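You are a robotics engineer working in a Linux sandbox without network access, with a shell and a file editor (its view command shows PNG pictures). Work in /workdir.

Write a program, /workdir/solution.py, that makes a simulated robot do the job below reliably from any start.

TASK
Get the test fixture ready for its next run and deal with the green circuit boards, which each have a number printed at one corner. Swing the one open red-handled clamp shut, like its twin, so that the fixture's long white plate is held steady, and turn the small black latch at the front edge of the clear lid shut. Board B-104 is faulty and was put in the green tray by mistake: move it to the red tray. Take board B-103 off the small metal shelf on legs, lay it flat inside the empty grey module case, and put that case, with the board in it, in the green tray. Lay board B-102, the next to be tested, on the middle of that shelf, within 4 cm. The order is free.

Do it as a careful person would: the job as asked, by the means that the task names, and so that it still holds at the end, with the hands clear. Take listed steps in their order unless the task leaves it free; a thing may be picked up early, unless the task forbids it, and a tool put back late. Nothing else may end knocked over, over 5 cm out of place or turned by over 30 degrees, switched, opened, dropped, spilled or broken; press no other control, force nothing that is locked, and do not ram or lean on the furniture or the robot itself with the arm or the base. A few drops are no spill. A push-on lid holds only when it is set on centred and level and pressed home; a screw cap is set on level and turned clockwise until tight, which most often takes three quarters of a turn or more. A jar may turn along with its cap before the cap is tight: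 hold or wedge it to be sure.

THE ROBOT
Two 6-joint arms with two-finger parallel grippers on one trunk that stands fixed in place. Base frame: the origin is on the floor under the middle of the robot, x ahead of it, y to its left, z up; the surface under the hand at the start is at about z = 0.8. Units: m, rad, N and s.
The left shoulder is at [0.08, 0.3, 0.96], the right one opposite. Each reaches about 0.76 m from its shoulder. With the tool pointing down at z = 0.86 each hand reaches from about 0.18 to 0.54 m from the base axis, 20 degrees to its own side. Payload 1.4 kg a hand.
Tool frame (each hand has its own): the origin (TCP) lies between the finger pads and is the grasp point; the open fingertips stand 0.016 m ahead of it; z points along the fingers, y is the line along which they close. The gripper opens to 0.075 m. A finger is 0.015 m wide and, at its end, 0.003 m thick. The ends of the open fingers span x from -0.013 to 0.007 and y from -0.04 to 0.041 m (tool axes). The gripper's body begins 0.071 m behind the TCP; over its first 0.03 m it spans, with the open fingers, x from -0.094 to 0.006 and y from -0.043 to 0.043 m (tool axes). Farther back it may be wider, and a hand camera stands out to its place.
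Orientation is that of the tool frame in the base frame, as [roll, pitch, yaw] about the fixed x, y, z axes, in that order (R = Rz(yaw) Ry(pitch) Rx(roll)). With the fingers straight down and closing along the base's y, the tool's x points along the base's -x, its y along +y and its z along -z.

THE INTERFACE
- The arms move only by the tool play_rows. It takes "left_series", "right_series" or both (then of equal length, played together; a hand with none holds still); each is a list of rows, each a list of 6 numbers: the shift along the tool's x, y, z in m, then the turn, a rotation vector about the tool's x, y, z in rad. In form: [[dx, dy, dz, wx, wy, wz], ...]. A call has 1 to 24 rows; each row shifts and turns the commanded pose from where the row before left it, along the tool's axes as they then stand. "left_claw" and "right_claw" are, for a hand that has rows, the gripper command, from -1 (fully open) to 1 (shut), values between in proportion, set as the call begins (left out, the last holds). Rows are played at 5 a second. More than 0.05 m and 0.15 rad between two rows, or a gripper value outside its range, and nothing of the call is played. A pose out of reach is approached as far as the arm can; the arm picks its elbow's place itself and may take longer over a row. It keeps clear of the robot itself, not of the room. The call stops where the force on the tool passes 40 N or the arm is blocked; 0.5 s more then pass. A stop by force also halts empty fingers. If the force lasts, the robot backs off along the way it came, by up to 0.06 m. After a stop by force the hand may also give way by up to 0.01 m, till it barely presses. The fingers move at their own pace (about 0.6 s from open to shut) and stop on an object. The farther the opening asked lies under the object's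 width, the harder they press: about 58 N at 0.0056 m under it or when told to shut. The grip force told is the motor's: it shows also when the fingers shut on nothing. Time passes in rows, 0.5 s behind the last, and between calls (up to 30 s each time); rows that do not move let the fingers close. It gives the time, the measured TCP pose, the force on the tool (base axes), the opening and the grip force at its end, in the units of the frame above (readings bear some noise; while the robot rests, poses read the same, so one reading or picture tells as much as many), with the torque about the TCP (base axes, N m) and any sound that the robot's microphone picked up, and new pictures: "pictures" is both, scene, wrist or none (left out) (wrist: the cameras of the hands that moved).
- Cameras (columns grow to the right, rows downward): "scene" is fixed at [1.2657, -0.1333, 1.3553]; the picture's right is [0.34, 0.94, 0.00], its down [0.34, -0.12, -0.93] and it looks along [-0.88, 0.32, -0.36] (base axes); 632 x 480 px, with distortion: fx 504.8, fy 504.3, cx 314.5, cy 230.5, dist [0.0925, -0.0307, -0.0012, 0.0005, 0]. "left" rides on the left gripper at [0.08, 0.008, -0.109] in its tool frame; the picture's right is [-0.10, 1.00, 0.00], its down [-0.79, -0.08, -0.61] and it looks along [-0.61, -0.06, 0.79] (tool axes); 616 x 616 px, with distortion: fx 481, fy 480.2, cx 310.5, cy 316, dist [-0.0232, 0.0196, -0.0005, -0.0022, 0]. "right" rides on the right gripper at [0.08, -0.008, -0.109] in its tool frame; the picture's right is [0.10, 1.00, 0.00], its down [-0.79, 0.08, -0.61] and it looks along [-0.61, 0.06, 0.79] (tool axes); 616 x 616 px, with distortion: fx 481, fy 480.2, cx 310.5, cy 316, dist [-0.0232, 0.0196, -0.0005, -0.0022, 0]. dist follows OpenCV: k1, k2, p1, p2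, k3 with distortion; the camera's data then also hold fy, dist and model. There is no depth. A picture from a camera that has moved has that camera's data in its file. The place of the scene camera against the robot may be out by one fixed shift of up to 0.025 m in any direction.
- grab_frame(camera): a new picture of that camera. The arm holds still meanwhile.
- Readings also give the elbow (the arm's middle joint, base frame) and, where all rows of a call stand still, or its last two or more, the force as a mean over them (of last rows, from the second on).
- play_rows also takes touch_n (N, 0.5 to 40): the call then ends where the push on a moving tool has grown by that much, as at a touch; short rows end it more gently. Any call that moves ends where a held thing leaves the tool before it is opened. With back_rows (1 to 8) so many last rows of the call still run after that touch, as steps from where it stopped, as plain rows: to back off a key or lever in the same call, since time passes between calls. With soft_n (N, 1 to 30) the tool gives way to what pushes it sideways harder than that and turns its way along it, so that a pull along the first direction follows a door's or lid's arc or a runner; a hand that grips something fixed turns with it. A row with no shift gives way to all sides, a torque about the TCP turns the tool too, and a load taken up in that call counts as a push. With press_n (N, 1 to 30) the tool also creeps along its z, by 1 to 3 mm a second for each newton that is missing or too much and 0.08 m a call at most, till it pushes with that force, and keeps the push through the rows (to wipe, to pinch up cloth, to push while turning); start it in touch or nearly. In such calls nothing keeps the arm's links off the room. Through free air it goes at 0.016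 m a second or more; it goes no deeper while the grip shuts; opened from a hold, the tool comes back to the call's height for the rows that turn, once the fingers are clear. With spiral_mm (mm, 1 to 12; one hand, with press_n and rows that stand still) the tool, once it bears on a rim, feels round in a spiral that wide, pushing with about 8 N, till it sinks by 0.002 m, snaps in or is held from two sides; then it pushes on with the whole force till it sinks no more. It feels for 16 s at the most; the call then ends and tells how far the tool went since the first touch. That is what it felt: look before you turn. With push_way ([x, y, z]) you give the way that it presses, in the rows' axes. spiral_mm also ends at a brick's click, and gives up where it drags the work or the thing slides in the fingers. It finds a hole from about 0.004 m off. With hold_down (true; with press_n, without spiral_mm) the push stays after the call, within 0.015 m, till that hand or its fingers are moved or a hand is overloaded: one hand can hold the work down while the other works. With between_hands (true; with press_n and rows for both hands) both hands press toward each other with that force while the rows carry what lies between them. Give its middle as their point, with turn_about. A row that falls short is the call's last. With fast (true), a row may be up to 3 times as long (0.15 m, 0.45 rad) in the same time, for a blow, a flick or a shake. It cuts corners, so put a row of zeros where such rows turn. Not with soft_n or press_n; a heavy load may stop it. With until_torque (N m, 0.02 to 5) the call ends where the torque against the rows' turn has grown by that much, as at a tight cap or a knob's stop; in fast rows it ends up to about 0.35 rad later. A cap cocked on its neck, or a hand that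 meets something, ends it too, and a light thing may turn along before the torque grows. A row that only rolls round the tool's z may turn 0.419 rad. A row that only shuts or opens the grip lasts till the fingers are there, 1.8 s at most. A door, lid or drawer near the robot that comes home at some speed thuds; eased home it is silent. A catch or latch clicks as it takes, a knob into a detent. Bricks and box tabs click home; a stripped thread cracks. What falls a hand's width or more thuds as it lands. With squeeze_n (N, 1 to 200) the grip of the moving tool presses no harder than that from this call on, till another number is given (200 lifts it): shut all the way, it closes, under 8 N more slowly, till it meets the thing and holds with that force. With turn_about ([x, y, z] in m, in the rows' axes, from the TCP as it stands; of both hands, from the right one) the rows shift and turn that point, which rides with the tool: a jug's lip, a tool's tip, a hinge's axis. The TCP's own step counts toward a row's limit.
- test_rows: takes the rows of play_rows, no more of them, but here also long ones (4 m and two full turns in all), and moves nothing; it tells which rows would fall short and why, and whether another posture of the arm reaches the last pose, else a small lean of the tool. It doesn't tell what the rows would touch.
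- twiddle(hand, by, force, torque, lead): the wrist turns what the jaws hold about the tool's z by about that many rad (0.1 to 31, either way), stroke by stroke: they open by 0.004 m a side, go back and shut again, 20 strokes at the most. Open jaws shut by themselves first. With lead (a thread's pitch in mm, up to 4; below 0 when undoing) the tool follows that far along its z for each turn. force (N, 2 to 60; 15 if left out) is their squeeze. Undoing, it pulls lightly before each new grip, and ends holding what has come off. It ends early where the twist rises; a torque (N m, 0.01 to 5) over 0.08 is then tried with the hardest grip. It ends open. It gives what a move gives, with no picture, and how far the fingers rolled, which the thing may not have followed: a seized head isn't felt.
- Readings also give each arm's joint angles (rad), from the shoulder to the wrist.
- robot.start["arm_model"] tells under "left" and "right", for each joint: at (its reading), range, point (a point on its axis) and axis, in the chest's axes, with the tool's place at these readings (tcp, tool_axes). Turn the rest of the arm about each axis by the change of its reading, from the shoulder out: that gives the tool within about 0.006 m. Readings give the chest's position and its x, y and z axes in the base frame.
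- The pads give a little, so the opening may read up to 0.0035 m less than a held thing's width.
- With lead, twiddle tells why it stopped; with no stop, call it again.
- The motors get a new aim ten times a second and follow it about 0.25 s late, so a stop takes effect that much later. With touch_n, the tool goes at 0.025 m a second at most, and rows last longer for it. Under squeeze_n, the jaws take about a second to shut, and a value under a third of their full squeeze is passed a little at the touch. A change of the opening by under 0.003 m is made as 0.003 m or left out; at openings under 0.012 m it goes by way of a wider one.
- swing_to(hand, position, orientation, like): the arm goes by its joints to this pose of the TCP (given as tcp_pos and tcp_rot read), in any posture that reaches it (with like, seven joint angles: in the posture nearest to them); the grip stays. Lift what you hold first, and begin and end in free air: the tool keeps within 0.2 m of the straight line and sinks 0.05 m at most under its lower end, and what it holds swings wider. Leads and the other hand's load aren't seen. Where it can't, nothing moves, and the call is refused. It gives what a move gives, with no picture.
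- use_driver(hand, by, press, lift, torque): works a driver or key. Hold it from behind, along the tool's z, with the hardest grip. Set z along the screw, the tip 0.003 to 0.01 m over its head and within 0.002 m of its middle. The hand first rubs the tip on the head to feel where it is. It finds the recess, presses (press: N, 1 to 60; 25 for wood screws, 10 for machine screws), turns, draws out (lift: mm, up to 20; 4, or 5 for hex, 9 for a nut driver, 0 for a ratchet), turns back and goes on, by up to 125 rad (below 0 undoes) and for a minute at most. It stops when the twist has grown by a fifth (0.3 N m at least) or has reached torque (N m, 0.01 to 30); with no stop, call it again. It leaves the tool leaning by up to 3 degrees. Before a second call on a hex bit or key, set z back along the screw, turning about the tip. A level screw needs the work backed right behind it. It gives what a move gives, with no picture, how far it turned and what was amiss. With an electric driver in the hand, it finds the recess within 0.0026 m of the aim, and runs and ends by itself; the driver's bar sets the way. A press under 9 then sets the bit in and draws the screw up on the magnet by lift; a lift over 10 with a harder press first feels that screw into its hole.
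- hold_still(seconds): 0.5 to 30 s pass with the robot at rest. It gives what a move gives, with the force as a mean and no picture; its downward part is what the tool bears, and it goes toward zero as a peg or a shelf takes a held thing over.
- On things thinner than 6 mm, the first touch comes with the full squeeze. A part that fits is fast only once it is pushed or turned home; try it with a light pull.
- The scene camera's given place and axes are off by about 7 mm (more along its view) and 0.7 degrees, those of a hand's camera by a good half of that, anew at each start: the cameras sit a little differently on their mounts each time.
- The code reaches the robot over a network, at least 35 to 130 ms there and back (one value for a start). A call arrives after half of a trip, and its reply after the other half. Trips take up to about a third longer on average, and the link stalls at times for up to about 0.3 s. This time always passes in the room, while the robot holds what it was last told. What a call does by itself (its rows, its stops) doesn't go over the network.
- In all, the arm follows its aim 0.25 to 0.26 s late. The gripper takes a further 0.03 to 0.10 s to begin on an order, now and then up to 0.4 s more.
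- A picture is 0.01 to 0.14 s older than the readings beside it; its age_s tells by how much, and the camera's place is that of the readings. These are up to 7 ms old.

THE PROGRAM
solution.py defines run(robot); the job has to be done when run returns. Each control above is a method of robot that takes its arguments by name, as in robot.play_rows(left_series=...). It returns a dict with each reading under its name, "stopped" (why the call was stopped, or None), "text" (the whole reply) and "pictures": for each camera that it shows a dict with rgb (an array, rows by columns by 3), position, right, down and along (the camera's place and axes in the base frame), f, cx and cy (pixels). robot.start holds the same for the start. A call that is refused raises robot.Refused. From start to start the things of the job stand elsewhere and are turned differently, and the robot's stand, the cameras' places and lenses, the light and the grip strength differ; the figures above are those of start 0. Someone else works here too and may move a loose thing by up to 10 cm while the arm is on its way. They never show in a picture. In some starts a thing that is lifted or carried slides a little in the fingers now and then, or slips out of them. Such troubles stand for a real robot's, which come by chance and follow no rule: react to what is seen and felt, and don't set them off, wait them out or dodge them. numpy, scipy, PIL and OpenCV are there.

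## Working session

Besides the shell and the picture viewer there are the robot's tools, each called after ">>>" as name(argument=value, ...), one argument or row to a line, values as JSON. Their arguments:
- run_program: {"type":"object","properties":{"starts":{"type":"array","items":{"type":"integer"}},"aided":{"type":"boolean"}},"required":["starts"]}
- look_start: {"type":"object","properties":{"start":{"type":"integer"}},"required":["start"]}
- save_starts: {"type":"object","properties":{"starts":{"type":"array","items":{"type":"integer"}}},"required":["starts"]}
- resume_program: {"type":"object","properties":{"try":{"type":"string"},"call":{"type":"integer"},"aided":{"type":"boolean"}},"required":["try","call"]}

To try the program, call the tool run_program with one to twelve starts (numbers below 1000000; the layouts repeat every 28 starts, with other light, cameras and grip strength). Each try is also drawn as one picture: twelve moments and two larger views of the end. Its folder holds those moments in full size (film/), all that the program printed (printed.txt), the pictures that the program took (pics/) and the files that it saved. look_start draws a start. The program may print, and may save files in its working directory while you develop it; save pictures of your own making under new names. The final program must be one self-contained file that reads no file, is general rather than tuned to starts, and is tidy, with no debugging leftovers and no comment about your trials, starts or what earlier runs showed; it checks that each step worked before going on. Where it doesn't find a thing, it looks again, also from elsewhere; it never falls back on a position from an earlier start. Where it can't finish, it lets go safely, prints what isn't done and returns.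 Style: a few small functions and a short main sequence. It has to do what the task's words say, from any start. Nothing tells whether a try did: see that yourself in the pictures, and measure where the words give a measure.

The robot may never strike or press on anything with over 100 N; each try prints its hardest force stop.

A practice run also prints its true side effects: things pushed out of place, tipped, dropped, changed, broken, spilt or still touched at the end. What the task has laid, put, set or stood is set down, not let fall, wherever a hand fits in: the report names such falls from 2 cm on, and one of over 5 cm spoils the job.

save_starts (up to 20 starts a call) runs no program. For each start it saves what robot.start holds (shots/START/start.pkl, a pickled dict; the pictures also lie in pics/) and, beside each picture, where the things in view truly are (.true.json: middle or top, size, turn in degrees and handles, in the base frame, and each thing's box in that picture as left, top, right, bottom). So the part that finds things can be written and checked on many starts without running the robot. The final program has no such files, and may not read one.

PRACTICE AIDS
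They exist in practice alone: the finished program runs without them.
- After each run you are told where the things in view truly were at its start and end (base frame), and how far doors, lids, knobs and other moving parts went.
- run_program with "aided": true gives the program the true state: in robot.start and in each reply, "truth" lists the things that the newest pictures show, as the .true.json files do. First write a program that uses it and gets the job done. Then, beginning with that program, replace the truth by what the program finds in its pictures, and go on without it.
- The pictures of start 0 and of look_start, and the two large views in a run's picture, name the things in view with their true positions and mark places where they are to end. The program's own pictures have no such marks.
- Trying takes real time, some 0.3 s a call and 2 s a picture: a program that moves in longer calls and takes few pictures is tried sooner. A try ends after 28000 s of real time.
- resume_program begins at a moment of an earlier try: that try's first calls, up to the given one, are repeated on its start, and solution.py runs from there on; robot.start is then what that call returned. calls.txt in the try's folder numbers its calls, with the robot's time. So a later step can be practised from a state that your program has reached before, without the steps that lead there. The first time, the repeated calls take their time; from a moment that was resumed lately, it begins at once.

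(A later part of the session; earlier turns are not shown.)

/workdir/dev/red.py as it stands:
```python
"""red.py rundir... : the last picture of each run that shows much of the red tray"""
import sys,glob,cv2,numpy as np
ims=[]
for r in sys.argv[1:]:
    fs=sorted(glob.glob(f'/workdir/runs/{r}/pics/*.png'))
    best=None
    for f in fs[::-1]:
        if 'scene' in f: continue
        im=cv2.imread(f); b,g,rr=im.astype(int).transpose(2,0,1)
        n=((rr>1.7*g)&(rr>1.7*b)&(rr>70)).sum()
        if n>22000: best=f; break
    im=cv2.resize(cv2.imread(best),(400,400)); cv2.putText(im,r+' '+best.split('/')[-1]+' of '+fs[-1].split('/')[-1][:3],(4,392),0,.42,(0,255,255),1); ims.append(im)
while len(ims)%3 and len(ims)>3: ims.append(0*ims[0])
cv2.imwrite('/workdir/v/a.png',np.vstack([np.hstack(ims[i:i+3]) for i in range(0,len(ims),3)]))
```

>>> run_program(
  starts=[395,370,371,372,373,374],
)

```text
start 395: the program ran to its end; ended at 522 s after 296 calls; force stops 0; side effects: none; picture: runs/066_start395/film.png
truly, at the start (base frame, m): console-side clamp lever middle [0.78, -0.009, 0.932], turned to 58.0 degrees (shut 0.0, open 58.0); lid latch middle [0.677, -0.466, 0.936], turned to 90.0 degrees (shut 0.0, open 90.0); circuit board middle [0.4, -0.43, 0.813], turned 90.0 degrees; red tray top [0.37, -0.005, 0.803], turned -91.0 degrees; circuit board middle [0.621, -0.197, 0.97], turned 179.0 degrees; grey module case middle [0.425, -0.211, 0.807], turned -28.0 degrees; green tray top [0.4, -0.43, 0.803], turned 90.0 degrees; circuit board middle [0.265, -0.228, 0.809], turned -57.0 degrees; pick-off shelf top [0.59, -0.174, 0.961], turned 90.0 degrees; reset button middle [0.505, 0.325, 0.867], slid to -0.0 (shut 0.0, open 0.004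); start button middle [0.505, 0.365, 0.867], slid to -0.0 (shut 0.0, open 0.004); emergency stop button middle [0.51, 0.235, 0.886], slid to 0.0 (shut 0.0, open 0.008); module cover middle [0.32, 0.4, 0.818], turned 90.0 degrees; pass tray middle [0.4, -0.43, 0.811], turned 90.0 degrees; electronics module middle [0.312, 0.4, 0.81], turned 90.0 degrees; tester mode dial middle [0.575, 0.3, 0.869], turned to 0.0 degrees (shut 0.0, open 60.0)
truly, at the end (base frame, m): console-side clamp lever middle [0.78, -0.057, 0.955], turned to 0.0 degrees (shut 0.0, open 58.0); lid latch middle [0.677, -0.465, 0.936], turned to 0.1 degrees (shut 0.0, open 90.0); circuit board middle [0.366, -0.001, 0.813], turned 149.0 degrees; red tray top [0.37, -0.005, 0.803], turned -91.0 degrees; circuit board middle [0.395, -0.433, 0.815], turned -150.0 degrees; grey module case middle [0.404, -0.428, 0.811], turned -60.0 degrees; green tray top [0.4, -0.43, 0.803], turned 90.0 degrees; circuit board middle [0.591, -0.184, 0.97], turned -75.0 degrees; pick-off shelf top [0.59, -0.174, 0.961], turned 90.0 degrees; pass tray middle [0.4, -0.43, 0.811], turned 90.0 degrees; emergency stop button middle [0.51, 0.235, 0.886], slid to 0.0 (shut 0.0, open 0.008); flash button middle [0.502, 0.148, 0.835], slid to -0.0 (shut 0.0, open 0.004)
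truly, parts that move: console-side clamp lever turns from 0 (shut) to 58 (open) degrees: 58 at the start, -0 to 58 on the way, 0 at the end; lid latch turns from 0 (shut) to 90 (open) degrees: 90 at the start, 0.1 to 90 on the way, 0.1 at the end; reset button slides from 0 (shut) to 4 (open) mm: -0 at the start, -0 to -0 on the way, -0 at the end; start button slides from 0 (shut) to 4 (open) mm: -0 at the start, -0 to -0 on the way, -0 at the end; emergency stop button slides from 0 (shut) to 8 (open) mm: 0 at the start, 0 to 0 on the way, 0 at the end; tester mode dial turns from 0 (shut) to 60 (open) degrees: 0 at the start, 0 to 0 on the way, 0 at the end; flash button slides from 0 (shut) to 4 (open) mm: -0 at the start, -0 to -0 on the way, -0 at the end; tester power switch turns from 0 (shut) to 60 (open) degrees: 60 at the start, 60 to 60 on the way, 60 at the end
All done.

start 370: the program ran to its end; ended at 513 s after 276 calls; force stops 0; side effects: none; picture: runs/066_start370/film.png
truly, at the start (base frame, m): console-side clamp lever middle [0.78, 0.291, 0.932], turned to 58.0 degrees (shut 0.0, open 58.0); lid latch middle [0.677, -0.166, 0.936], turned to 90.0 degrees (shut 0.0, open 90.0); circuit board middle [0.4, -0.13, 0.813], turned 90.0 degrees; red tray top [0.347, 0.268, 0.803], turned -170.0 degrees; circuit board middle [0.605, 0.116, 0.97], turned 156.0 degrees; grey module case middle [0.439, 0.092, 0.807], turned -4.0 degrees; green tray top [0.4, -0.13, 0.803], turned 90.0 degrees; circuit board middle [0.31, 0.034, 0.809], turned 130.0 degrees; pick-off shelf top [0.59, 0.126, 0.961], turned 90.0 degrees; reject tray middle [0.347, 0.268, 0.811], turned -170.0 degrees; programming plug middle [0.5, 0.395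, 0.847], turned 90.0 degrees; electronics module middle [0.562, 0.285, 0.81], turned 93.0 degrees; module cover middle [0.57, 0.285, 0.818], turned 93.0 degrees; flash button middle [0.502, 0.448, 0.835], slid to -0.0 (shut 0.0, open 0.004); pass tray middle [0.4, -0.13, 0.811], turned 90.0 degrees; grey case cover middle [0.55, -0.385, 0.806], turned 94.0 degrees
truly, at the end (base frame, m): console-side clamp lever middle [0.78, 0.243, 0.955], turned to -0.0 degrees (shut 0.0, open 58.0); lid latch middle [0.677, -0.165, 0.936], turned to -0.0 degrees (shut 0.0, open 90.0); circuit board middle [0.405, -0.134, 0.815], turned -30.0 degrees; grey module case middle [0.397, -0.129, 0.811], turned 60.0 degrees; green tray top [0.4, -0.13, 0.803], turned 90.0 degrees; circuit board middle [0.588, 0.113, 0.97], turned 165.0 degrees; pick-off shelf top [0.59, 0.126, 0.961], turned 90.0 degrees; reject tray middle [0.347, 0.268, 0.811], turned -170.0 degrees; programming plug middle [0.5, 0.395, 0.847], turned 90.0 degrees; flash button middle [0.502, 0.448, 0.835], slid to -0.0 (shut 0.0, open 0.004); emergency stop button middle [0.51, 0.535, 0.886], slid to 0.0 (shut 0.0, open 0.008); module cover middle [0.32, 0.7, 0.818], turned 90.0 degrees; electronics module middle [0.312, 0.7, 0.81], turned 90.0 degrees; reset button middle [0.505, 0.625, 0.867], slid to -0.0 (shut 0.0, open 0.004); grey case cover middle [0.55, -0.385, 0.806], turned 94.0 degrees; pass tray middle [0.4, -0.13, 0.811], turned 90.0 degrees
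truly, parts that move: console-side clamp lever turns from 0 (shut) to 58 (open) degrees: 58 at the start, -0 to 58 on the way, -0 at the end; lid latch turns from 0 (shut) to 90 (open) degrees: 90 at the start, -0 to 90 on the way, -0 at the end; flash button slides from 0 (shut) to 4 (open) mm: -0 at the start, -0 to -0 on the way, -0 at the end; emergency stop button slides from 0 (shut) to 8 (open) mm: 0 at the start, 0 to 0 on the way, 0 at the end; reset button slides from 0 (shut) to 4 (open) mm: -0 at the start, -0 to -0 on the way, -0 at the end; sprung pressure fingers slides from 0 (shut) to 3 (open) mm: 1.4 at the start, 1.4 to 1.4 on the way, 1.4 at the end; acrylic fixture lid turns from 0 (shut) to 72 (open) degrees: -0 at the start, -0 to -0 on the way, -0 at the end; console-side clamp arm turns from 0 (shut) to 90 (open) degrees: 88 at the start, 0 to 88 on the way, 0 at the end
case: the fingers don't get down beside it
All done.

start 371: the program ran to its end; ended at 545 s after 299 calls; force stops 0; side effects: none; picture: runs/066_start371/film.png
truly, at the start (base frame, m): console-side clamp lever middle [0.78, 0.191, 0.932], turned to 58.0 degrees (shut 0.0, open 58.0); lid latch middle [0.677, -0.266, 0.936], turned to 90.0 degrees (shut 0.0, open 90.0); circuit board middle [0.4, -0.23, 0.813], turned 90.0 degrees; red tray top [0.319, 0.207, 0.803], turned -173.0 degrees; circuit board middle [0.61, -0.002, 0.97], turned -17.0 degrees; grey module case middle [0.426, -0.023, 0.807], turned -32.0 degrees; green tray top [0.4, -0.23, 0.803], turned 90.0 degrees; circuit board middle [0.264, -0.046, 0.809], turned -78.0 degrees; pick-off shelf top [0.59, 0.026, 0.961], turned 90.0 degrees; pass tray middle [0.4, -0.23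, 0.811], turned 90.0 degrees; programming plug middle [0.5, 0.295, 0.847], turned 90.0 degrees; flash button middle [0.502, 0.348, 0.835], slid to -0.0 (shut 0.0, open 0.004); reject tray middle [0.319, 0.207, 0.811], turned -173.0 degrees; emergency stop button middle [0.51, 0.435, 0.886], slid to 0.0 (shut 0.0, open 0.008); electronics module middle [0.562, 0.185, 0.81], turned 93.0 degrees; module cover middle [0.57, 0.185, 0.818], turned 93.0 degrees
truly, at the end (base frame, m): console-side clamp lever middle [0.78, 0.143, 0.955], turned to -0.0 degrees (shut 0.0, open 58.0); lid latch middle [0.677, -0.265, 0.936], turned to 0.0 degrees (shut 0.0, open 90.0); circuit board middle [0.315, 0.21, 0.813], turned 171.0 degrees; red tray top [0.319, 0.207, 0.803], turned -173.0 degrees; circuit board middle [0.399, -0.231, 0.815], turned -150.0 degrees; grey module case middle [0.405, -0.228, 0.811], turned -60.0 degrees; green tray top [0.4, -0.23, 0.803], turned 90.0 degrees; circuit board middle [0.591, 0.015, 0.97], turned -30.0 degrees; pick-off shelf top [0.59, 0.026, 0.961], turned 90.0 degrees; module cover middle [0.32, 0.6, 0.818], turned 90.0 degrees; electronics module middle [0.312, 0.6, 0.81], turned 90.0 degrees; reject tray middle [0.319, 0.207, 0.811], turned -173.0 degrees; emergency stop button middle [0.51, 0.435, 0.886], slid to 0.0 (shut 0.0, open 0.008); pass tray middle [0.4, -0.23, 0.811], turned 90.0 degrees; reset button middle [0.505, 0.525, 0.867], slid to -0.0 (shut 0.0, open 0.004); flash button middle [0.502, 0.348, 0.835], slid to -0.0 (shut 0.0, open 0.004)
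truly, parts that move: console-side clamp lever turns from 0 (shut) to 58 (open) degrees: 58 at the start, -0 to 58 on the way, -0 at the end; lid latch turns from 0 (shut) to 90 (open) degrees: 90 at the start, -0 to 90 on the way, 0 at the end; flash button slides from 0 (shut) to 4 (open) mm: -0 at the start, -0 to -0 on the way, -0 at the end; emergency stop button slides from 0 (shut) to 8 (open) mm: 0 at the start, 0 to 0 on the way, 0 at the end; reset button slides from 0 (shut) to 4 (open) mm: -0 at the start, -0 to -0 on the way, -0 at the end; console-side clamp arm turns from 0 (shut) to 90 (open) degrees: 88 at the start, 0 to 88 on the way, 0 at the end; sprung pressure fingers slides from 0 (shut) to 3 (open) mm: 1.4 at the start, 1.4 to 1.4 on the way, 1.4 at the end; acrylic fixture lid turns from 0 (shut) to 72 (open) degrees: -0 at the start, -0 to -0 on the way, -0 at the end
All done.

start 372: the program ran to its end; ended at 501 s after 268 calls; force stops 0; side effects: none; picture: runs/066_start372/film.png
truly, at the start (base frame, m): console-side clamp lever middle [0.83, 0.241, 0.932], turned to 58.0 degrees (shut 0.0, open 58.0); lid latch middle [0.727, -0.216, 0.936], turned to 90.0 degrees (shut 0.0, open 90.0); circuit board middle [0.45, -0.18, 0.813], turned 90.0 degrees; red tray top [0.394, 0.271, 0.803], turned 50.0 degrees; circuit board middle [0.662, 0.076, 0.97], turned 108.0 degrees; grey module case middle [0.493, -0.007, 0.807], turned 125.0 degrees; green tray top [0.45, -0.18, 0.803], turned 90.0 degrees; circuit board middle [0.323, -0.003, 0.809], turned -44.0 degrees; pick-off shelf top [0.64, 0.076, 0.961], turned 90.0 degrees; reject tray middle [0.394, 0.271, 0.811], turned 50.0 degrees; pass tray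 middle [0.45, -0.18, 0.811], turned 90.0 degrees; programming plug middle [0.55, 0.345, 0.847], turned 90.0 degrees; flash button middle [0.552, 0.398, 0.835], slid to -0.0 (shut 0.0, open 0.004); electronics module middle [0.612, 0.235, 0.81], turned 93.0 degrees; module cover middle [0.62, 0.235, 0.818], turned 93.0 degrees; emergency stop button middle [0.56, 0.485, 0.886], slid to 0.0 (shut 0.0, open 0.008)
truly, at the end (base frame, m): console-side clamp lever middle [0.83, 0.193, 0.955], turned to -0.0 degrees (shut 0.0, open 58.0); lid latch middle [0.727, -0.215, 0.936], turned to -0.0 degrees (shut 0.0, open 90.0); circuit board middle [0.458, -0.185, 0.815], turned -16.0 degrees; grey module case middle [0.45, -0.182, 0.811], turned 75.0 degrees; green tray top [0.45, -0.18, 0.803], turned 90.0 degrees; circuit board middle [0.64, 0.065, 0.97], turned 75.0 degrees; pick-off shelf top [0.64, 0.076, 0.961], turned 90.0 degrees; reject tray middle [0.394, 0.271, 0.811], turned 50.0 degrees; module cover middle [0.37, 0.65, 0.818], turned 90.0 degrees; electronics module middle [0.362, 0.65, 0.81], turned 90.0 degrees; emergency stop button middle [0.56, 0.485, 0.886], slid to 0.0 (shut 0.0, open 0.008); programming plug middle [0.55, 0.345, 0.847], turned 90.0 degrees; flash button middle [0.552, 0.398, 0.835], slid to -0.0 (shut 0.0, open 0.004); pass tray middle [0.45, -0.18, 0.811], turned 90.0 degrees; reset button middle [0.555, 0.575, 0.867], slid to -0.0 (shut 0.0, open 0.004); start button middle [0.555, 0.615, 0.867], slid to -0.0 (shut 0.0, open 0.004)
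truly, parts that move: console-side clamp lever turns from 0 (shut) to 58 (open) degrees: 58 at the start, -0 to 58 on the way, -0 at the end; lid latch turns from 0 (shut) to 90 (open) degrees: 90 at the start, -0 to 90 on the way, -0 at the end; flash button slides from 0 (shut) to 4 (open) mm: -0 at the start, -0 to -0 on the way, -0 at the end; emergency stop button slides from 0 (shut) to 8 (open) mm: 0 at the start, 0 to 0 on the way, 0 at the end; reset button slides from 0 (shut) to 4 (open) mm: -0 at the start, -0 to -0 on the way, -0 at the end; sprung pressure fingers slides from 0 (shut) to 3 (open) mm: 1.4 at the start, 1.4 to 1.4 on the way, 1.4 at the end; acrylic fixture lid turns from 0 (shut) to 72 (open) degrees: -0 at the start, -0 to -0 on the way, -0 at the end; console-side clamp arm turns from 0 (shut) to 90 (open) degrees: 88 at the start, 0 to 88 on the way, 0 at the end
All done.

start 373: the program ran to its end; ended at 513 s after 272 calls; force stops 0; side effects: none; picture: runs/066_start373/film.png
truly, at the start (base frame, m): console-side clamp lever middle [0.78, 0.341, 0.932], turned to 58.0 degrees (shut 0.0, open 58.0); lid latch middle [0.677, -0.116, 0.936], turned to 90.0 degrees (shut 0.0, open 90.0); circuit board middle [0.4, -0.08, 0.813], turned 90.0 degrees; red tray top [0.323, 0.399, 0.803], turned 34.0 degrees; circuit board middle [0.583, 0.152, 0.97], turned -63.0 degrees; grey module case middle [0.437, 0.082, 0.807], turned -108.0 degrees; green tray top [0.4, -0.08, 0.803], turned 90.0 degrees; circuit board middle [0.251, 0.112, 0.809], turned -93.0 degrees; pick-off shelf top [0.59, 0.176, 0.961], turned 90.0 degrees; reject tray middle [0.323, 0.399, 0.811], turned 34.0 degrees; grey case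 cover middle [0.55, -0.335, 0.806], turned 94.0 degrees; programming plug middle [0.5, 0.445, 0.847], turned 90.0 degrees; electronics module middle [0.562, 0.335, 0.81], turned 93.0 degrees; module cover middle [0.57, 0.335, 0.818], turned 93.0 degrees; flash button middle [0.502, 0.498, 0.835], slid to -0.0 (shut 0.0, open 0.004); pass tray middle [0.4, -0.08, 0.811], turned 90.0 degrees
truly, at the end (base frame, m): console-side clamp lever middle [0.78, 0.293, 0.955], turned to -0.0 degrees (shut 0.0, open 58.0); lid latch middle [0.677, -0.115, 0.936], turned to -0.0 degrees (shut 0.0, open 90.0); circuit board middle [0.322, 0.4, 0.813], turned 169.0 degrees; red tray top [0.323, 0.399, 0.803], turned 34.0 degrees; circuit board middle [0.394, -0.08, 0.815], turned 165.0 degrees; grey module case middle [0.403, -0.083, 0.811], turned -105.0 degrees; green tray top [0.4, -0.08, 0.803], turned 90.0 degrees; circuit board middle [0.588, 0.164, 0.97], turned -15.0 degrees; pick-off shelf top [0.59, 0.176, 0.961], turned 90.0 degrees; reject tray middle [0.323, 0.399, 0.811], turned 34.0 degrees; programming plug middle [0.5, 0.445, 0.847], turned 90.0 degrees; flash button middle [0.502, 0.498, 0.835], slid to -0.0 (shut 0.0, open 0.004); emergency stop button middle [0.51, 0.585, 0.886], slid to 0.0 (shut 0.0, open 0.008); grey case cover middle [0.55, -0.335, 0.806], turned 94.0 degrees; module cover middle [0.32, 0.75, 0.818], turned 90.0 degrees; electronics module middle [0.312, 0.75, 0.81], turned 90.0 degrees
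truly, parts that move: console-side clamp lever turns from 0 (shut) to 58 (open) degrees: 58 at the start, -0 to 58 on the way, -0 at the end; lid latch turns from 0 (shut) to 90 (open) degrees: 90 at the start, -0 to 90 on the way, -0 at the end; flash button slides from 0 (shut) to 4 (open) mm: -0 at the start, -0 to -0 on the way, -0 at the end; emergency stop button slides from 0 (shut) to 8 (open) mm: 0 at the start, 0 to 0 on the way, 0 at the end; sprung pressure fingers slides from 0 (shut) to 3 (open) mm: 1.4 at the start, 1.4 to 1.4 on the way, 1.4 at the end; acrylic fixture lid turns from 0 (shut) to 72 (open) degrees: -0 at the start, -0 to -0 on the way, -0 at the end; tray-side clamp arm turns from 0 (shut) to 90 (open) degrees: 0 at the start, 0 to 0 on the way, 0 at the end; console-side clamp arm turns from 0 (shut) to 90 (open) degrees: 88 at the start, 0 to 88 on the way, 0 at the end
B-104: it is no longer where it was
All done.

start 374: the program ran to its end; ended at 694 s after 372 calls; force stops 0; side effects: none; picture: runs/066_start374/film.png
truly, at the start (base frame, m): console-side clamp lever middle [0.83, 0.241, 0.932], turned to 58.0 degrees (shut 0.0, open 58.0); lid latch middle [0.727, -0.216, 0.936], turned to 90.0 degrees (shut 0.0, open 90.0); circuit board middle [0.45, -0.18, 0.813], turned 90.0 degrees; red tray top [0.418, 0.276, 0.803], turned -4.0 degrees; circuit board middle [0.663, 0.049, 0.97], turned 69.0 degrees; grey module case middle [0.481, 0.046, 0.807], turned 163.0 degrees; green tray top [0.45, -0.18, 0.803], turned 90.0 degrees; circuit board middle [0.295, 0.032, 0.809], turned 26.0 degrees; pick-off shelf top [0.64, 0.076, 0.961], turned 90.0 degrees; reject tray middle [0.418, 0.276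, 0.811], turned -4.0 degrees; pass tray middle [0.45, -0.18, 0.811], turned 90.0 degrees; programming plug middle [0.55, 0.345, 0.847], turned 90.0 degrees; electronics module middle [0.612, 0.235, 0.81], turned 93.0 degrees; module cover middle [0.62, 0.235, 0.818], turned 93.0 degrees; emergency stop button middle [0.56, 0.485, 0.886], slid to 0.0 (shut 0.0, open 0.008); grey case cover middle [0.6, -0.435, 0.806], turned 94.0 degrees
truly, at the end (base frame, m): console-side clamp lever middle [0.83, 0.193, 0.955], turned to -0.0 degrees (shut 0.0, open 58.0); lid latch middle [0.727, -0.215, 0.936], turned to -0.0 degrees (shut 0.0, open 90.0); circuit board middle [0.418, 0.273, 0.813], turned 115.0 degrees; red tray top [0.418, 0.276, 0.803], turned -5.0 degrees; circuit board middle [0.454, -0.182, 0.815], turned 29.0 degrees; grey module case middle [0.445, -0.186, 0.811], turned 119.0 degrees; green tray top [0.45, -0.18, 0.803], turned 90.0 degrees; circuit board middle [0.637, 0.064, 0.97], turned 75.0 degrees; pick-off shelf top [0.64, 0.076, 0.961], turned 90.0 degrees; reject tray middle [0.418, 0.276, 0.811], turned -5.0 degrees; module cover middle [0.37, 0.65, 0.818], turned 90.0 degrees; electronics module middle [0.362, 0.65, 0.81], turned 90.0 degrees; emergency stop button middle [0.56, 0.485, 0.886], slid to 0.0 (shut 0.0, open 0.008); programming plug middle [0.55, 0.345, 0.847], turned 90.0 degrees; flash button middle [0.552, 0.398, 0.835], slid to -0.0 (shut 0.0, open 0.004); pass tray middle [0.45, -0.18, 0.811], turned 90.0 degrees
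truly, parts that move: console-side clamp lever turns from 0 (shut) to 58 (open) degrees: 58 at the start, -0 to 58 on the way, -0 at the end; lid latch turns from 0 (shut) to 90 (open) degrees: 90 at the start, -0 to 90 on the way, -0 at the end; emergency stop button slides from 0 (shut) to 8 (open) mm: 0 at the start, 0 to 0 on the way, 0 at the end; reset button slides from 0 (shut) to 4 (open) mm: -0 at the start, -0 to -0 on the way, -0 at the end; flash button slides from 0 (shut) to 4 (open) mm: -0 at the start, -0 to -0 on the way, -0 at the end; start button slides from 0 (shut) to 4 (open) mm: -0 at the start, -0 to -0 on the way, -0 at the end; console-side clamp arm turns from 0 (shut) to 90 (open) degrees: 88 at the start, 0 to 88 on the way, 0 at the end; sprung pressure fingers slides from 0 (shut) to 3 (open) mm: 1.4 at the start, 1.4 to 1.4 on the way, 1.4 at the end
B-103: the fingers don't get down beside it
case: stopped in row 5 (right hand): the held thing left the tool; the commanded pose is now the measured one
All done.
```

```bash
cd /workdir && python3 dev/red.py runs/066_start370 runs/066_start372
```

```text
[ WARN:0@0.010] global loadsave.cpp:275 findDecoder imread_(''): can't open/read file: check file path/integrity
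Traceback (most recent call last):
  File "/workdir/dev/red.py", line 12, in <module>
    im=cv2.resize(cv2.imread(best),(400,400)); cv2.putText(im,r+' '+best.split('/')[-1]+' of '+fs[-1].split('/')[-1][:3],(4,392),0,.42,(0,255,255),1); ims.append(im)
cv2.error: OpenCV(4.12.0) /io/opencv/modules/imgproc/src/resize.cpp:4208: error: (-215:Assertion failed) !ssize.empty() in function 'resize'
```

View /workdir/v/a.png

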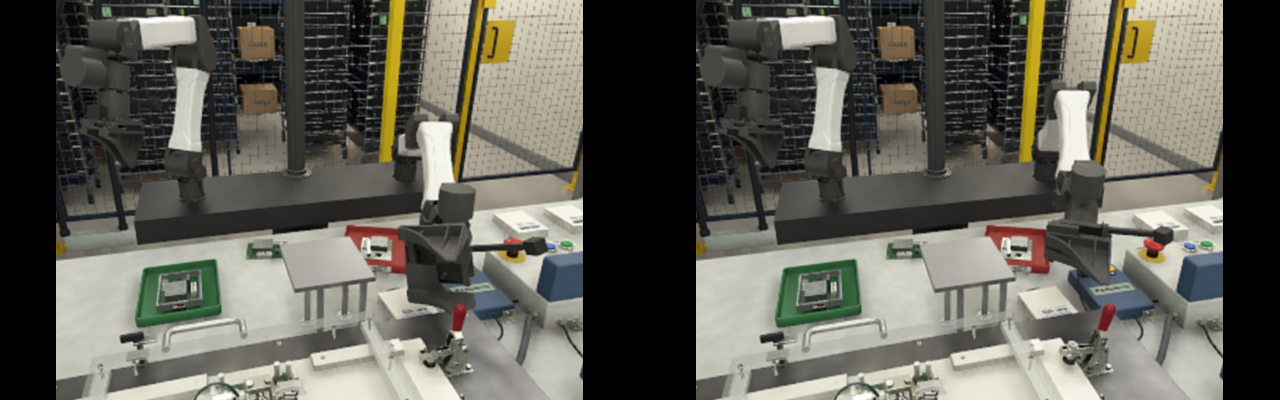

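```bash
cd /workdir && cat dev/red.py; ls runs/066_start370 runs/066_start370/pics | head -30
```

```text
"""red.py rundir... : the last picture of each run that shows much of the red tray"""
import sys,glob,cv2,numpy as np
ims=[]
for r in sys.argv[1:]:
    fs=sorted(glob.glob(f'/workdir/runs/{r}/pics/*.png'))
    best=None
    for f in fs[::-1]:
        if 'scene' in f: continue
        im=cv2.imread(f); b,g,rr=im.astype(int).transpose(2,0,1)
        n=((rr>1.7*g)&(rr>1.7*b)&(rr>70)).sum()
        if n>22000: best=f; break
    im=cv2.resize(cv2.imread(best),(400,400)); cv2.putText(im,r+' '+best.split('/')[-1]+' of '+fs[-1].split('/')[-1][:3],(4,392),0,.42,(0,255,255),1); ims.append(im)
while len(ims)%3 and len(ims)>3: ims.append(0*ims[0])
cv2.imwrite('/workdir/v/a.png',np.vstack([np.hstack(ims[i:i+3]) for i in range(0,len(ims),3)]))
runs/066_start370:
calls.txt
film
film.png
pics
printed.txt
solution.py

runs/066_start370/pics:
000_left.json
000_left.png
000_right.json
000_right.png
000_scene.json
000_scene.png
004_left.json
004_left.png
006_left.json
006_left.png
008_left.json
008_left.png
011_left.json
011_left.png
013_left.json
013_left.png
015_left.json
015_left.png
018_left.json
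018_left.png
020_left.json
```

```bash
cd /workdir && python3 dev/red.py 066_start370 066_start372
```

```text
(no output)
```

View /workdir/v/a.png

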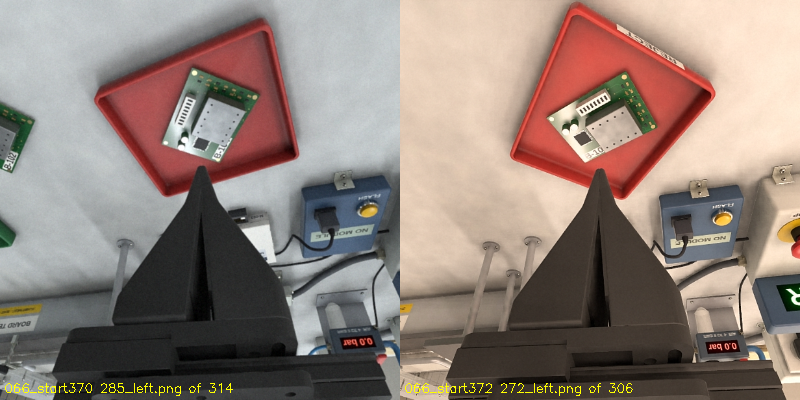

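>>> run_program(
  starts=[375,376,377,378,379,380],
)

```text
start 375: the program ran to its end; ended at 540 s after 288 calls; force stops 0; side effects: none; picture: runs/067_start375/film.png
truly, at the start (base frame, m): console-side clamp lever middle [0.78, 0.191, 0.932], turned to 58.0 degrees (shut 0.0, open 58.0); lid latch middle [0.677, -0.266, 0.936], turned to 90.0 degrees (shut 0.0, open 90.0); circuit board middle [0.4, -0.23, 0.813], turned 90.0 degrees; circuit board middle [0.612, 0.02, 0.97], turned -132.0 degrees; grey module case middle [0.403, -0.064, 0.807], turned -66.0 degrees; green tray top [0.4, -0.23, 0.803], turned 90.0 degrees; circuit board middle [0.241, -0.05, 0.809], turned 130.0 degrees; pick-off shelf top [0.59, 0.026, 0.961], turned 90.0 degrees; pass tray middle [0.4, -0.23, 0.811], turned 90.0 degrees; programming plug middle [0.5, 0.295, 0.847], turned 90.0 degrees; flash button middle [0.502, 0.348, 0.835], slid to -0.0 (shut 0.0, open 0.004); emergency stop button middle [0.51, 0.435, 0.886], slid to 0.0 (shut 0.0, open 0.008); electronics module middle [0.562, 0.185, 0.81], turned 93.0 degrees; module cover middle [0.57, 0.185, 0.818], turned 93.0 degrees; reject tray middle [0.273, 0.122, 0.811], turned 100.0 degrees; programming lead middle [0.622, 0.223, 0.813]
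truly, at the end (base frame, m): console-side clamp lever middle [0.78, 0.143, 0.955], turned to -0.0 degrees (shut 0.0, open 58.0); lid latch middle [0.677, -0.265, 0.936], turned to -0.0 degrees (shut 0.0, open 90.0); circuit board middle [0.267, 0.127, 0.813], turned -156.0 degrees; circuit board middle [0.397, -0.227, 0.815], turned 165.0 degrees; grey module case middle [0.403, -0.23, 0.811], turned -105.0 degrees; green tray top [0.4, -0.23, 0.803], turned 90.0 degrees; circuit board middle [0.587, 0.015, 0.97], turned -120.0 degrees; pick-off shelf top [0.59, 0.026, 0.961], turned 90.0 degrees; module cover middle [0.32, 0.6, 0.818], turned 90.0 degrees; electronics module middle [0.312, 0.6, 0.81], turned 90.0 degrees; emergency stop button middle [0.51, 0.435, 0.886], slid to 0.0 (shut 0.0, open 0.008); reset button middle [0.505, 0.525, 0.867], slid to -0.0 (shut 0.0, open 0.004); pass tray middle [0.4, -0.23, 0.811], turned 90.0 degrees; flash button middle [0.502, 0.348, 0.835], slid to -0.0 (shut 0.0, open 0.004); programming plug middle [0.5, 0.295, 0.847], turned 90.0 degrees; start button middle [0.505, 0.565, 0.867], slid to -0.0 (shut 0.0, open 0.004)
truly, parts that move: console-side clamp lever turns from 0 (shut) to 58 (open) degrees: 58 at the start, -0 to 58 on the way, -0 at the end; lid latch turns from 0 (shut) to 90 (open) degrees: 90 at the start, -0 to 90 on the way, -0 at the end; flash button slides from 0 (shut) to 4 (open) mm: -0 at the start, -0 to -0 on the way, -0 at the end; emergency stop button slides from 0 (shut) to 8 (open) mm: 0 at the start, 0 to 0 on the way, 0 at the end; reset button slides from 0 (shut) to 4 (open) mm: -0 at the start, -0 to -0 on the way, -0 at the end; start button slides from 0 (shut) to 4 (open) mm: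 -0 at the start, -0 to -0 on the way, -0 at the end; sprung pressure fingers slides from 0 (shut) to 3 (open) mm: 1.4 at the start, 1.4 to 1.4 on the way, 1.4 at the end; console-side clamp arm turns from 0 (shut) to 90 (open) degrees: 88 at the start, 0 to 88 on the way, 0 at the end
All done.

start 376: the program ran to its end; ended at 453 s after 243 calls; force stops 0; side effects: none; picture: runs/067_start376/film.png
truly, at the start (base frame, m): console-side clamp lever middle [0.78, 0.191, 0.932], turned to 58.0 degrees (shut 0.0, open 58.0); lid latch middle [0.677, -0.266, 0.936], turned to 90.0 degrees (shut 0.0, open 90.0); circuit board middle [0.4, -0.23, 0.813], turned 90.0 degrees; red tray top [0.349, 0.22, 0.803], turned -164.0 degrees; circuit board middle [0.576, 0.042, 0.97], turned -98.0 degrees; grey module case middle [0.406, 0.038, 0.807], turned 104.0 degrees; green tray top [0.4, -0.23, 0.803], turned 90.0 degrees; circuit board middle [0.259, -0.044, 0.809], turned -128.0 degrees; pick-off shelf top [0.59, 0.026, 0.961], turned 90.0 degrees; pass tray middle [0.4, -0.23, 0.811], turned 90.0 degrees; programming plug middle [0.5, 0.295, 0.847], turned 90.0 degrees; reject tray middle [0.349, 0.22, 0.811], turned -164.0 degrees; flash button middle [0.502, 0.348, 0.835], slid to -0.0 (shut 0.0, open 0.004); emergency stop button middle [0.51, 0.435, 0.886], slid to 0.0 (shut 0.0, open 0.008); electronics module middle [0.562, 0.185, 0.81], turned 93.0 degrees; module cover middle [0.57, 0.185, 0.818], turned 93.0 degrees
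truly, at the end (base frame, m): console-side clamp lever middle [0.78, 0.143, 0.955], turned to -0.0 degrees (shut 0.0, open 58.0); lid latch middle [0.677, -0.265, 0.936], turned to -0.0 degrees (shut 0.0, open 90.0); circuit board middle [0.35, 0.227, 0.813], turned 166.0 degrees; red tray top [0.349, 0.22, 0.803], turned -164.0 degrees; circuit board middle [0.408, -0.233, 0.815], turned 150.0 degrees; grey module case middle [0.402, -0.229, 0.811], turned 60.0 degrees; green tray top [0.4, -0.23, 0.803], turned 90.0 degrees; circuit board middle [0.589, 0.014, 0.97], turned -30.0 degrees; pick-off shelf top [0.59, 0.026, 0.961], turned 90.0 degrees; module cover middle [0.32, 0.6, 0.818], turned 90.0 degrees; electronics module middle [0.312, 0.6, 0.81], turned 90.0 degrees; emergency stop button middle [0.51, 0.435, 0.886], slid to 0.0 (shut 0.0, open 0.008); reject tray middle [0.349, 0.22, 0.811], turned -164.0 degrees; reset button middle [0.505, 0.525, 0.867], slid to -0.0 (shut 0.0, open 0.004); flash button middle [0.502, 0.348, 0.835], slid to -0.0 (shut 0.0, open 0.004); pass tray middle [0.4, -0.23, 0.811], turned 90.0 degrees
truly, parts that move: console-side clamp lever turns from 0 (shut) to 58 (open) degrees: 58 at the start, -0 to 58 on the way, -0 at the end; lid latch turns from 0 (shut) to 90 (open) degrees: 90 at the start, -0 to 90 on the way, -0 at the end; flash button slides from 0 (shut) to 4 (open) mm: -0 at the start, -0 to -0 on the way, -0 at the end; emergency stop button slides from 0 (shut) to 8 (open) mm: 0 at the start, 0 to 0 on the way, 0 at the end; reset button slides from 0 (shut) to 4 (open) mm: -0 at the start, -0 to -0 on the way, -0 at the end; start button slides from 0 (shut) to 4 (open) mm: -0 at the start, -0 to -0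 on the way, -0 at the end; console-side clamp arm turns from 0 (shut) to 90 (open) degrees: 88 at the start, 0 to 88 on the way, 0 at the end; sprung pressure fingers slides from 0 (shut) to 3 (open) mm: 1.4 at the start, 1.4 to 1.4 on the way, 1.4 at the end
All done.

start 377: the program ran to its end; ended at 542 s after 289 calls; force stops 0; side effects: none; picture: runs/067_start377/film.png
truly, at the start (base frame, m): console-side clamp lever middle [0.78, 0.091, 0.932], turned to 58.0 degrees (shut 0.0, open 58.0); lid latch middle [0.677, -0.366, 0.936], turned to 90.0 degrees (shut 0.0, open 90.0); circuit board middle [0.4, -0.33, 0.813], turned 90.0 degrees; circuit board middle [0.608, -0.112, 0.97], turned 154.0 degrees; grey module case middle [0.447, -0.111, 0.807], turned 67.0 degrees; green tray top [0.4, -0.33, 0.803], turned 90.0 degrees; circuit board middle [0.251, -0.134, 0.809], turned -16.0 degrees; pick-off shelf top [0.59, -0.074, 0.961], turned 90.0 degrees; pass tray middle [0.4, -0.33, 0.811], turned 90.0 degrees; emergency stop button middle [0.51, 0.335, 0.886], slid to 0.0 (shut 0.0, open 0.008); flash button middle [0.502, 0.248, 0.835], slid to -0.0 (shut 0.0, open 0.004); programming plug middle [0.5, 0.195, 0.847], turned 90.0 degrees; reset button middle [0.505, 0.425, 0.867], slid to -0.0 (shut 0.0, open 0.004); start button middle [0.505, 0.465, 0.867], slid to -0.0 (shut 0.0, open 0.004); module cover middle [0.32, 0.5, 0.818], turned 90.0 degrees; electronics module middle [0.312, 0.5, 0.81], turned 90.0 degrees
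truly, at the end (base frame, m): console-side clamp lever middle [0.78, 0.043, 0.955], turned to -0.0 degrees (shut 0.0, open 58.0); lid latch middle [0.677, -0.365, 0.936], turned to -0.0 degrees (shut 0.0, open 90.0); circuit board middle [0.406, -0.333, 0.815], turned 151.0 degrees; grey module case middle [0.4, -0.331, 0.811], turned 61.0 degrees; green tray top [0.4, -0.33, 0.803], turned 90.0 degrees; circuit board middle [0.588, -0.083, 0.97], turned -75.0 degrees; pick-off shelf top [0.59, -0.074, 0.961], turned 90.0 degrees; module cover middle [0.32, 0.5, 0.818], turned 90.0 degrees; electronics module middle [0.312, 0.5, 0.81], turned 90.0 degrees; pass tray middle [0.4, -0.33, 0.811], turned 90.0 degrees; reset button middle [0.505, 0.425, 0.867], slid to -0.0 (shut 0.0, open 0.004); start button middle [0.505, 0.465, 0.867], slid to -0.0 (shut 0.0, open 0.004); emergency stop button middle [0.51, 0.335, 0.886], slid to 0.0 (shut 0.0, open 0.008); module cover middle [0.32, 0.65, 0.818], turned 90.0 degrees; electronics module middle [0.312, 0.65, 0.81], turned 90.0 degrees; flash button middle [0.502, 0.248, 0.835], slid to -0.0 (shut 0.0, open 0.004)
truly, parts that move: console-side clamp lever turns from 0 (shut) to 58 (open) degrees: 58 at the start, -0 to 58 on the way, -0 at the end; lid latch turns from 0 (shut) to 90 (open) degrees: 90 at the start, -0 to 90 on the way, -0 at the end; emergency stop button slides from 0 (shut) to 8 (open) mm: 0 at the start, 0 to 0 on the way, 0 at the end; flash button slides from 0 (shut) to 4 (open) mm: -0 at the start, -0 to -0 on the way, -0 at the end; reset button slides from 0 (shut) to 4 (open) mm: -0 at the start, -0 to -0 on the way, -0 at the end; start button slides from 0 (shut) to 4 (open) mm: -0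 at the start, -0 to -0 on the way, -0 at the end; console-side clamp arm turns from 0 (shut) to 90 (open) degrees: 88 at the start, 0 to 88 on the way, 0 at the end; sprung pressure fingers slides from 0 (shut) to 3 (open) mm: 1.4 at the start, 1.4 to 1.4 on the way, 1.4 at the end
All done.

start 378: the program ran to its end; ended at 519 s after 293 calls; force stops 0; side effects: none; picture: runs/067_start378/film.png
truly, at the start (base frame, m): console-side clamp lever middle [0.78, 0.291, 0.932], turned to 58.0 degrees (shut 0.0, open 58.0); lid latch middle [0.677, -0.166, 0.936], turned to 90.0 degrees (shut 0.0, open 90.0); circuit board middle [0.4, -0.13, 0.813], turned 90.0 degrees; red tray top [0.364, 0.286, 0.803], turned 64.0 degrees; circuit board middle [0.618, 0.103, 0.97], turned 94.0 degrees; grey module case middle [0.442, 0.111, 0.807], turned 109.0 degrees; green tray top [0.4, -0.13, 0.803], turned 90.0 degrees; circuit board middle [0.239, 0.064, 0.809], turned 115.0 degrees; pick-off shelf top [0.59, 0.126, 0.961], turned 90.0 degrees; reject tray middle [0.364, 0.286, 0.811], turned 64.0 degrees; programming plug middle [0.5, 0.395, 0.847], turned 90.0 degrees; electronics module middle [0.562, 0.285, 0.81], turned 93.0 degrees; module cover middle [0.57, 0.285, 0.818], turned 93.0 degrees; flash button middle [0.502, 0.448, 0.835], slid to -0.0 (shut 0.0, open 0.004); pass tray middle [0.4, -0.13, 0.811], turned 90.0 degrees; grey case cover middle [0.55, -0.385, 0.806], turned 94.0 degrees
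truly, at the end (base frame, m): console-side clamp lever middle [0.78, 0.243, 0.955], turned to -0.0 degrees (shut 0.0, open 58.0); lid latch middle [0.677, -0.165, 0.936], turned to -0.0 degrees (shut 0.0, open 90.0); circuit board middle [0.408, -0.136, 0.815], turned -30.0 degrees; grey module case middle [0.401, -0.132, 0.811], turned 61.0 degrees; green tray top [0.4, -0.13, 0.803], turned 90.0 degrees; circuit board middle [0.588, 0.114, 0.97], turned 75.0 degrees; pick-off shelf top [0.59, 0.126, 0.961], turned 90.0 degrees; reject tray middle [0.364, 0.286, 0.811], turned 64.0 degrees; programming plug middle [0.5, 0.395, 0.847], turned 90.0 degrees; flash button middle [0.502, 0.448, 0.835], slid to -0.0 (shut 0.0, open 0.004); emergency stop button middle [0.51, 0.535, 0.886], slid to 0.0 (shut 0.0, open 0.008); module cover middle [0.32, 0.7, 0.818], turned 90.0 degrees; electronics module middle [0.312, 0.7, 0.81], turned 90.0 degrees; reset button middle [0.505, 0.625, 0.867], slid to -0.0 (shut 0.0, open 0.004); grey case cover middle [0.55, -0.385, 0.806], turned 94.0 degrees; pass tray middle [0.4, -0.13, 0.811], turned 90.0 degrees
truly, parts that move: console-side clamp lever turns from 0 (shut) to 58 (open) degrees: 58 at the start, -0 to 58 on the way, -0 at the end; lid latch turns from 0 (shut) to 90 (open) degrees: 90 at the start, -0 to 90 on the way, -0 at the end; flash button slides from 0 (shut) to 4 (open) mm: -0 at the start, -0 to -0 on the way, -0 at the end; emergency stop button slides from 0 (shut) to 8 (open) mm: 0 at the start, 0 to 0 on the way, 0 at the end; reset button slides from 0 (shut) to 4 (open) mm: -0 at the start, -0 to -0 on the way, -0 at the end; console-side clamp arm turns from 0 (shut) to 90 (open) degrees: 88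 at the start, 0 to 88 on the way, 0 at the end; sprung pressure fingers slides from 0 (shut) to 3 (open) mm: 1.4 at the start, 1.4 to 1.4 on the way, 1.4 at the end; acrylic fixture lid turns from 0 (shut) to 72 (open) degrees: -0 at the start, -0 to -0 on the way, -0 at the end
B-104: it is no longer where it was
All done.

start 379: the program ran to its end; ended at 406 s after 231 calls; force stops 0; side effects: none; picture: runs/067_start379/film.png
truly, at the start (base frame, m): console-side clamp lever middle [0.78, 0.391, 0.932], turned to 58.0 degrees (shut 0.0, open 58.0); lid latch middle [0.677, -0.066, 0.936], turned to 90.0 degrees (shut 0.0, open 90.0); circuit board middle [0.4, -0.03, 0.813], turned 90.0 degrees; red tray top [0.363, 0.339, 0.803], turned 104.0 degrees; circuit board middle [0.614, 0.225, 0.97], turned -91.0 degrees; grey module case middle [0.413, 0.137, 0.807], turned -51.0 degrees; green tray top [0.4, -0.03, 0.803], turned 90.0 degrees; circuit board middle [0.269, 0.164, 0.809], turned 117.0 degrees; pick-off shelf top [0.59, 0.226, 0.961], turned 90.0 degrees; reject tray middle [0.363, 0.339, 0.811], turned 104.0 degrees; grey case cover middle [0.55, -0.285, 0.806], turned 94.0 degrees; electronics module middle [0.562, 0.385, 0.81], turned 93.0 degrees; module cover middle [0.57, 0.385, 0.818], turned 93.0 degrees; programming plug middle [0.5, 0.495, 0.847], turned 90.0 degrees; programming lead middle [0.622, 0.423, 0.813]; flash button middle [0.502, 0.548, 0.835], slid to -0.0 (shut 0.0, open 0.004)
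truly, at the end (base frame, m): console-side clamp lever middle [0.78, 0.343, 0.955], turned to -0.0 degrees (shut 0.0, open 58.0); lid latch middle [0.677, -0.065, 0.936], turned to -0.0 degrees (shut 0.0, open 90.0); circuit board middle [0.392, -0.033, 0.815], turned -180.0 degrees; grey module case middle [0.402, -0.031, 0.811], turned -90.0 degrees; green tray top [0.4, -0.03, 0.803], turned 90.0 degrees; circuit board middle [0.59, 0.213, 0.97], turned 165.0 degrees; pick-off shelf top [0.59, 0.226, 0.961], turned 90.0 degrees; reject tray middle [0.363, 0.339, 0.811], turned 103.0 degrees; programming plug middle [0.5, 0.495, 0.847], turned 90.0 degrees; flash button middle [0.502, 0.548, 0.835], slid to -0.0 (shut 0.0, open 0.004); emergency stop button middle [0.51, 0.635, 0.886], slid to 0.0 (shut 0.0, open 0.008); module cover middle [0.57, 0.385, 0.818], turned 93.0 degrees; electronics module middle [0.562, 0.385, 0.81], turned 93.0 degrees; grey case cover middle [0.55, -0.285, 0.806], turned 94.0 degrees; board tray middle [0.57, -0.545, 0.811], turned 90.0 degrees; module cover middle [0.32, 0.8, 0.818], turned 90.0 degrees
truly, parts that move: console-side clamp lever turns from 0 (shut) to 58 (open) degrees: 58 at the start, -0 to 58 on the way, -0 at the end; lid latch turns from 0 (shut) to 90 (open) degrees: 90 at the start, -0 to 90 on the way, -0 at the end; flash button slides from 0 (shut) to 4 (open) mm: -0 at the start, -0 to -0 on the way, -0 at the end; emergency stop button slides from 0 (shut) to 8 (open) mm: 0 at the start, 0 to 0 on the way, 0 at the end; console-side clamp arm turns from 0 (shut) to 90 (open) degrees: 88 at the start, 0 to 88 on the way, 0 at the end; sprung pressure fingers slides from 0 (shut) to 3 (open) mm: 1.4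 at the start, 1.4 to 1.4 on the way, 1.4 at the end; acrylic fixture lid turns from 0 (shut) to 72 (open) degrees: -0 at the start, -0 to -0 on the way, -0 at the end; air regulator knob turns from 0 (shut) to 270 (open) degrees: 225 at the start, 225 to 225 on the way, 225 at the end
All done.

start 380: the program ran to its end; ended at 476 s after 260 calls; force stops 0; side effects: none; picture: runs/067_start380/film.png
truly, at the start (base frame, m): console-side clamp lever middle [0.78, 0.391, 0.932], turned to 58.0 degrees (shut 0.0, open 58.0); lid latch middle [0.677, -0.066, 0.936], turned to 90.0 degrees (shut 0.0, open 90.0); circuit board middle [0.4, -0.03, 0.813], turned 90.0 degrees; red tray top [0.379, 0.406, 0.803], turned 161.0 degrees; circuit board middle [0.601, 0.215, 0.97], turned 138.0 degrees; grey module case middle [0.441, 0.171, 0.807], turned -63.0 degrees; green tray top [0.4, -0.03, 0.803], turned 90.0 degrees; circuit board middle [0.296, 0.156, 0.809], turned 97.0 degrees; pick-off shelf top [0.59, 0.226, 0.961], turned 90.0 degrees; reject tray middle [0.379, 0.406, 0.811], turned 161.0 degrees; grey case cover middle [0.55, -0.285, 0.806], turned 94.0 degrees; electronics module middle [0.562, 0.385, 0.81], turned 93.0 degrees; module cover middle [0.57, 0.385, 0.818], turned 93.0 degrees; programming plug middle [0.5, 0.495, 0.847], turned 90.0 degrees; programming lead middle [0.622, 0.423, 0.813]; flash button middle [0.502, 0.548, 0.835], slid to -0.0 (shut 0.0, open 0.004)
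truly, at the end (base frame, m): console-side clamp lever middle [0.78, 0.343, 0.955], turned to -0.0 degrees (shut 0.0, open 58.0); lid latch middle [0.677, -0.065, 0.936], turned to -0.0 degrees (shut 0.0, open 90.0); circuit board middle [0.393, -0.03, 0.815], turned 0.0 degrees; grey module case middle [0.403, -0.031, 0.811], turned -90.0 degrees; green tray top [0.4, -0.03, 0.803], turned 90.0 degrees; circuit board middle [0.589, 0.214, 0.97], turned 165.0 degrees; pick-off shelf top [0.59, 0.226, 0.961], turned 90.0 degrees; reject tray middle [0.379, 0.406, 0.811], turned 161.0 degrees; programming plug middle [0.5, 0.495, 0.847], turned 90.0 degrees; flash button middle [0.502, 0.548, 0.835], slid to -0.0 (shut 0.0, open 0.004); emergency stop button middle [0.51, 0.635, 0.886], slid to 0.0 (shut 0.0, open 0.008); module cover middle [0.57, 0.385, 0.818], turned 93.0 degrees; electronics module middle [0.562, 0.385, 0.81], turned 93.0 degrees; grey case cover middle [0.55, -0.285, 0.806], turned 94.0 degrees; board tray middle [0.57, -0.545, 0.811], turned 90.0 degrees; reset button middle [0.505, 0.725, 0.867], slid to -0.0 (shut 0.0, open 0.004)
truly, parts that move: console-side clamp lever turns from 0 (shut) to 58 (open) degrees: 58 at the start, -0 to 58 on the way, -0 at the end; lid latch turns from 0 (shut) to 90 (open) degrees: 90 at the start, -0 to 90 on the way, -0 at the end; flash button slides from 0 (shut) to 4 (open) mm: -0 at the start, -0 to -0 on the way, -0 at the end; emergency stop button slides from 0 (shut) to 8 (open) mm: 0 at the start, 0 to 0 on the way, 0 at the end; console-side clamp arm turns from 0 (shut) to 90 (open) degrees: 88 at the start, 0 to 88 on the way, 0 at the end; sprung pressure fingers slides from 0 (shut) to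 3 (open) mm: 1.4 at the start, 1.4 to 1.4 on the way, 1.4 at the end; acrylic fixture lid turns from 0 (shut) to 72 (open) degrees: -0 at the start, -0 to -0 on the way, -0 at the end; reset button slides from 0 (shut) to 4 (open) mm: -0 at the start, -0 to -0 on the way, -0 at the end
All done.
```

```bash
cd /workdir && python3 dev/red.py 067_start375 067_start377 067_start378 067_start379 067_start380
```

```text
(no output)
```

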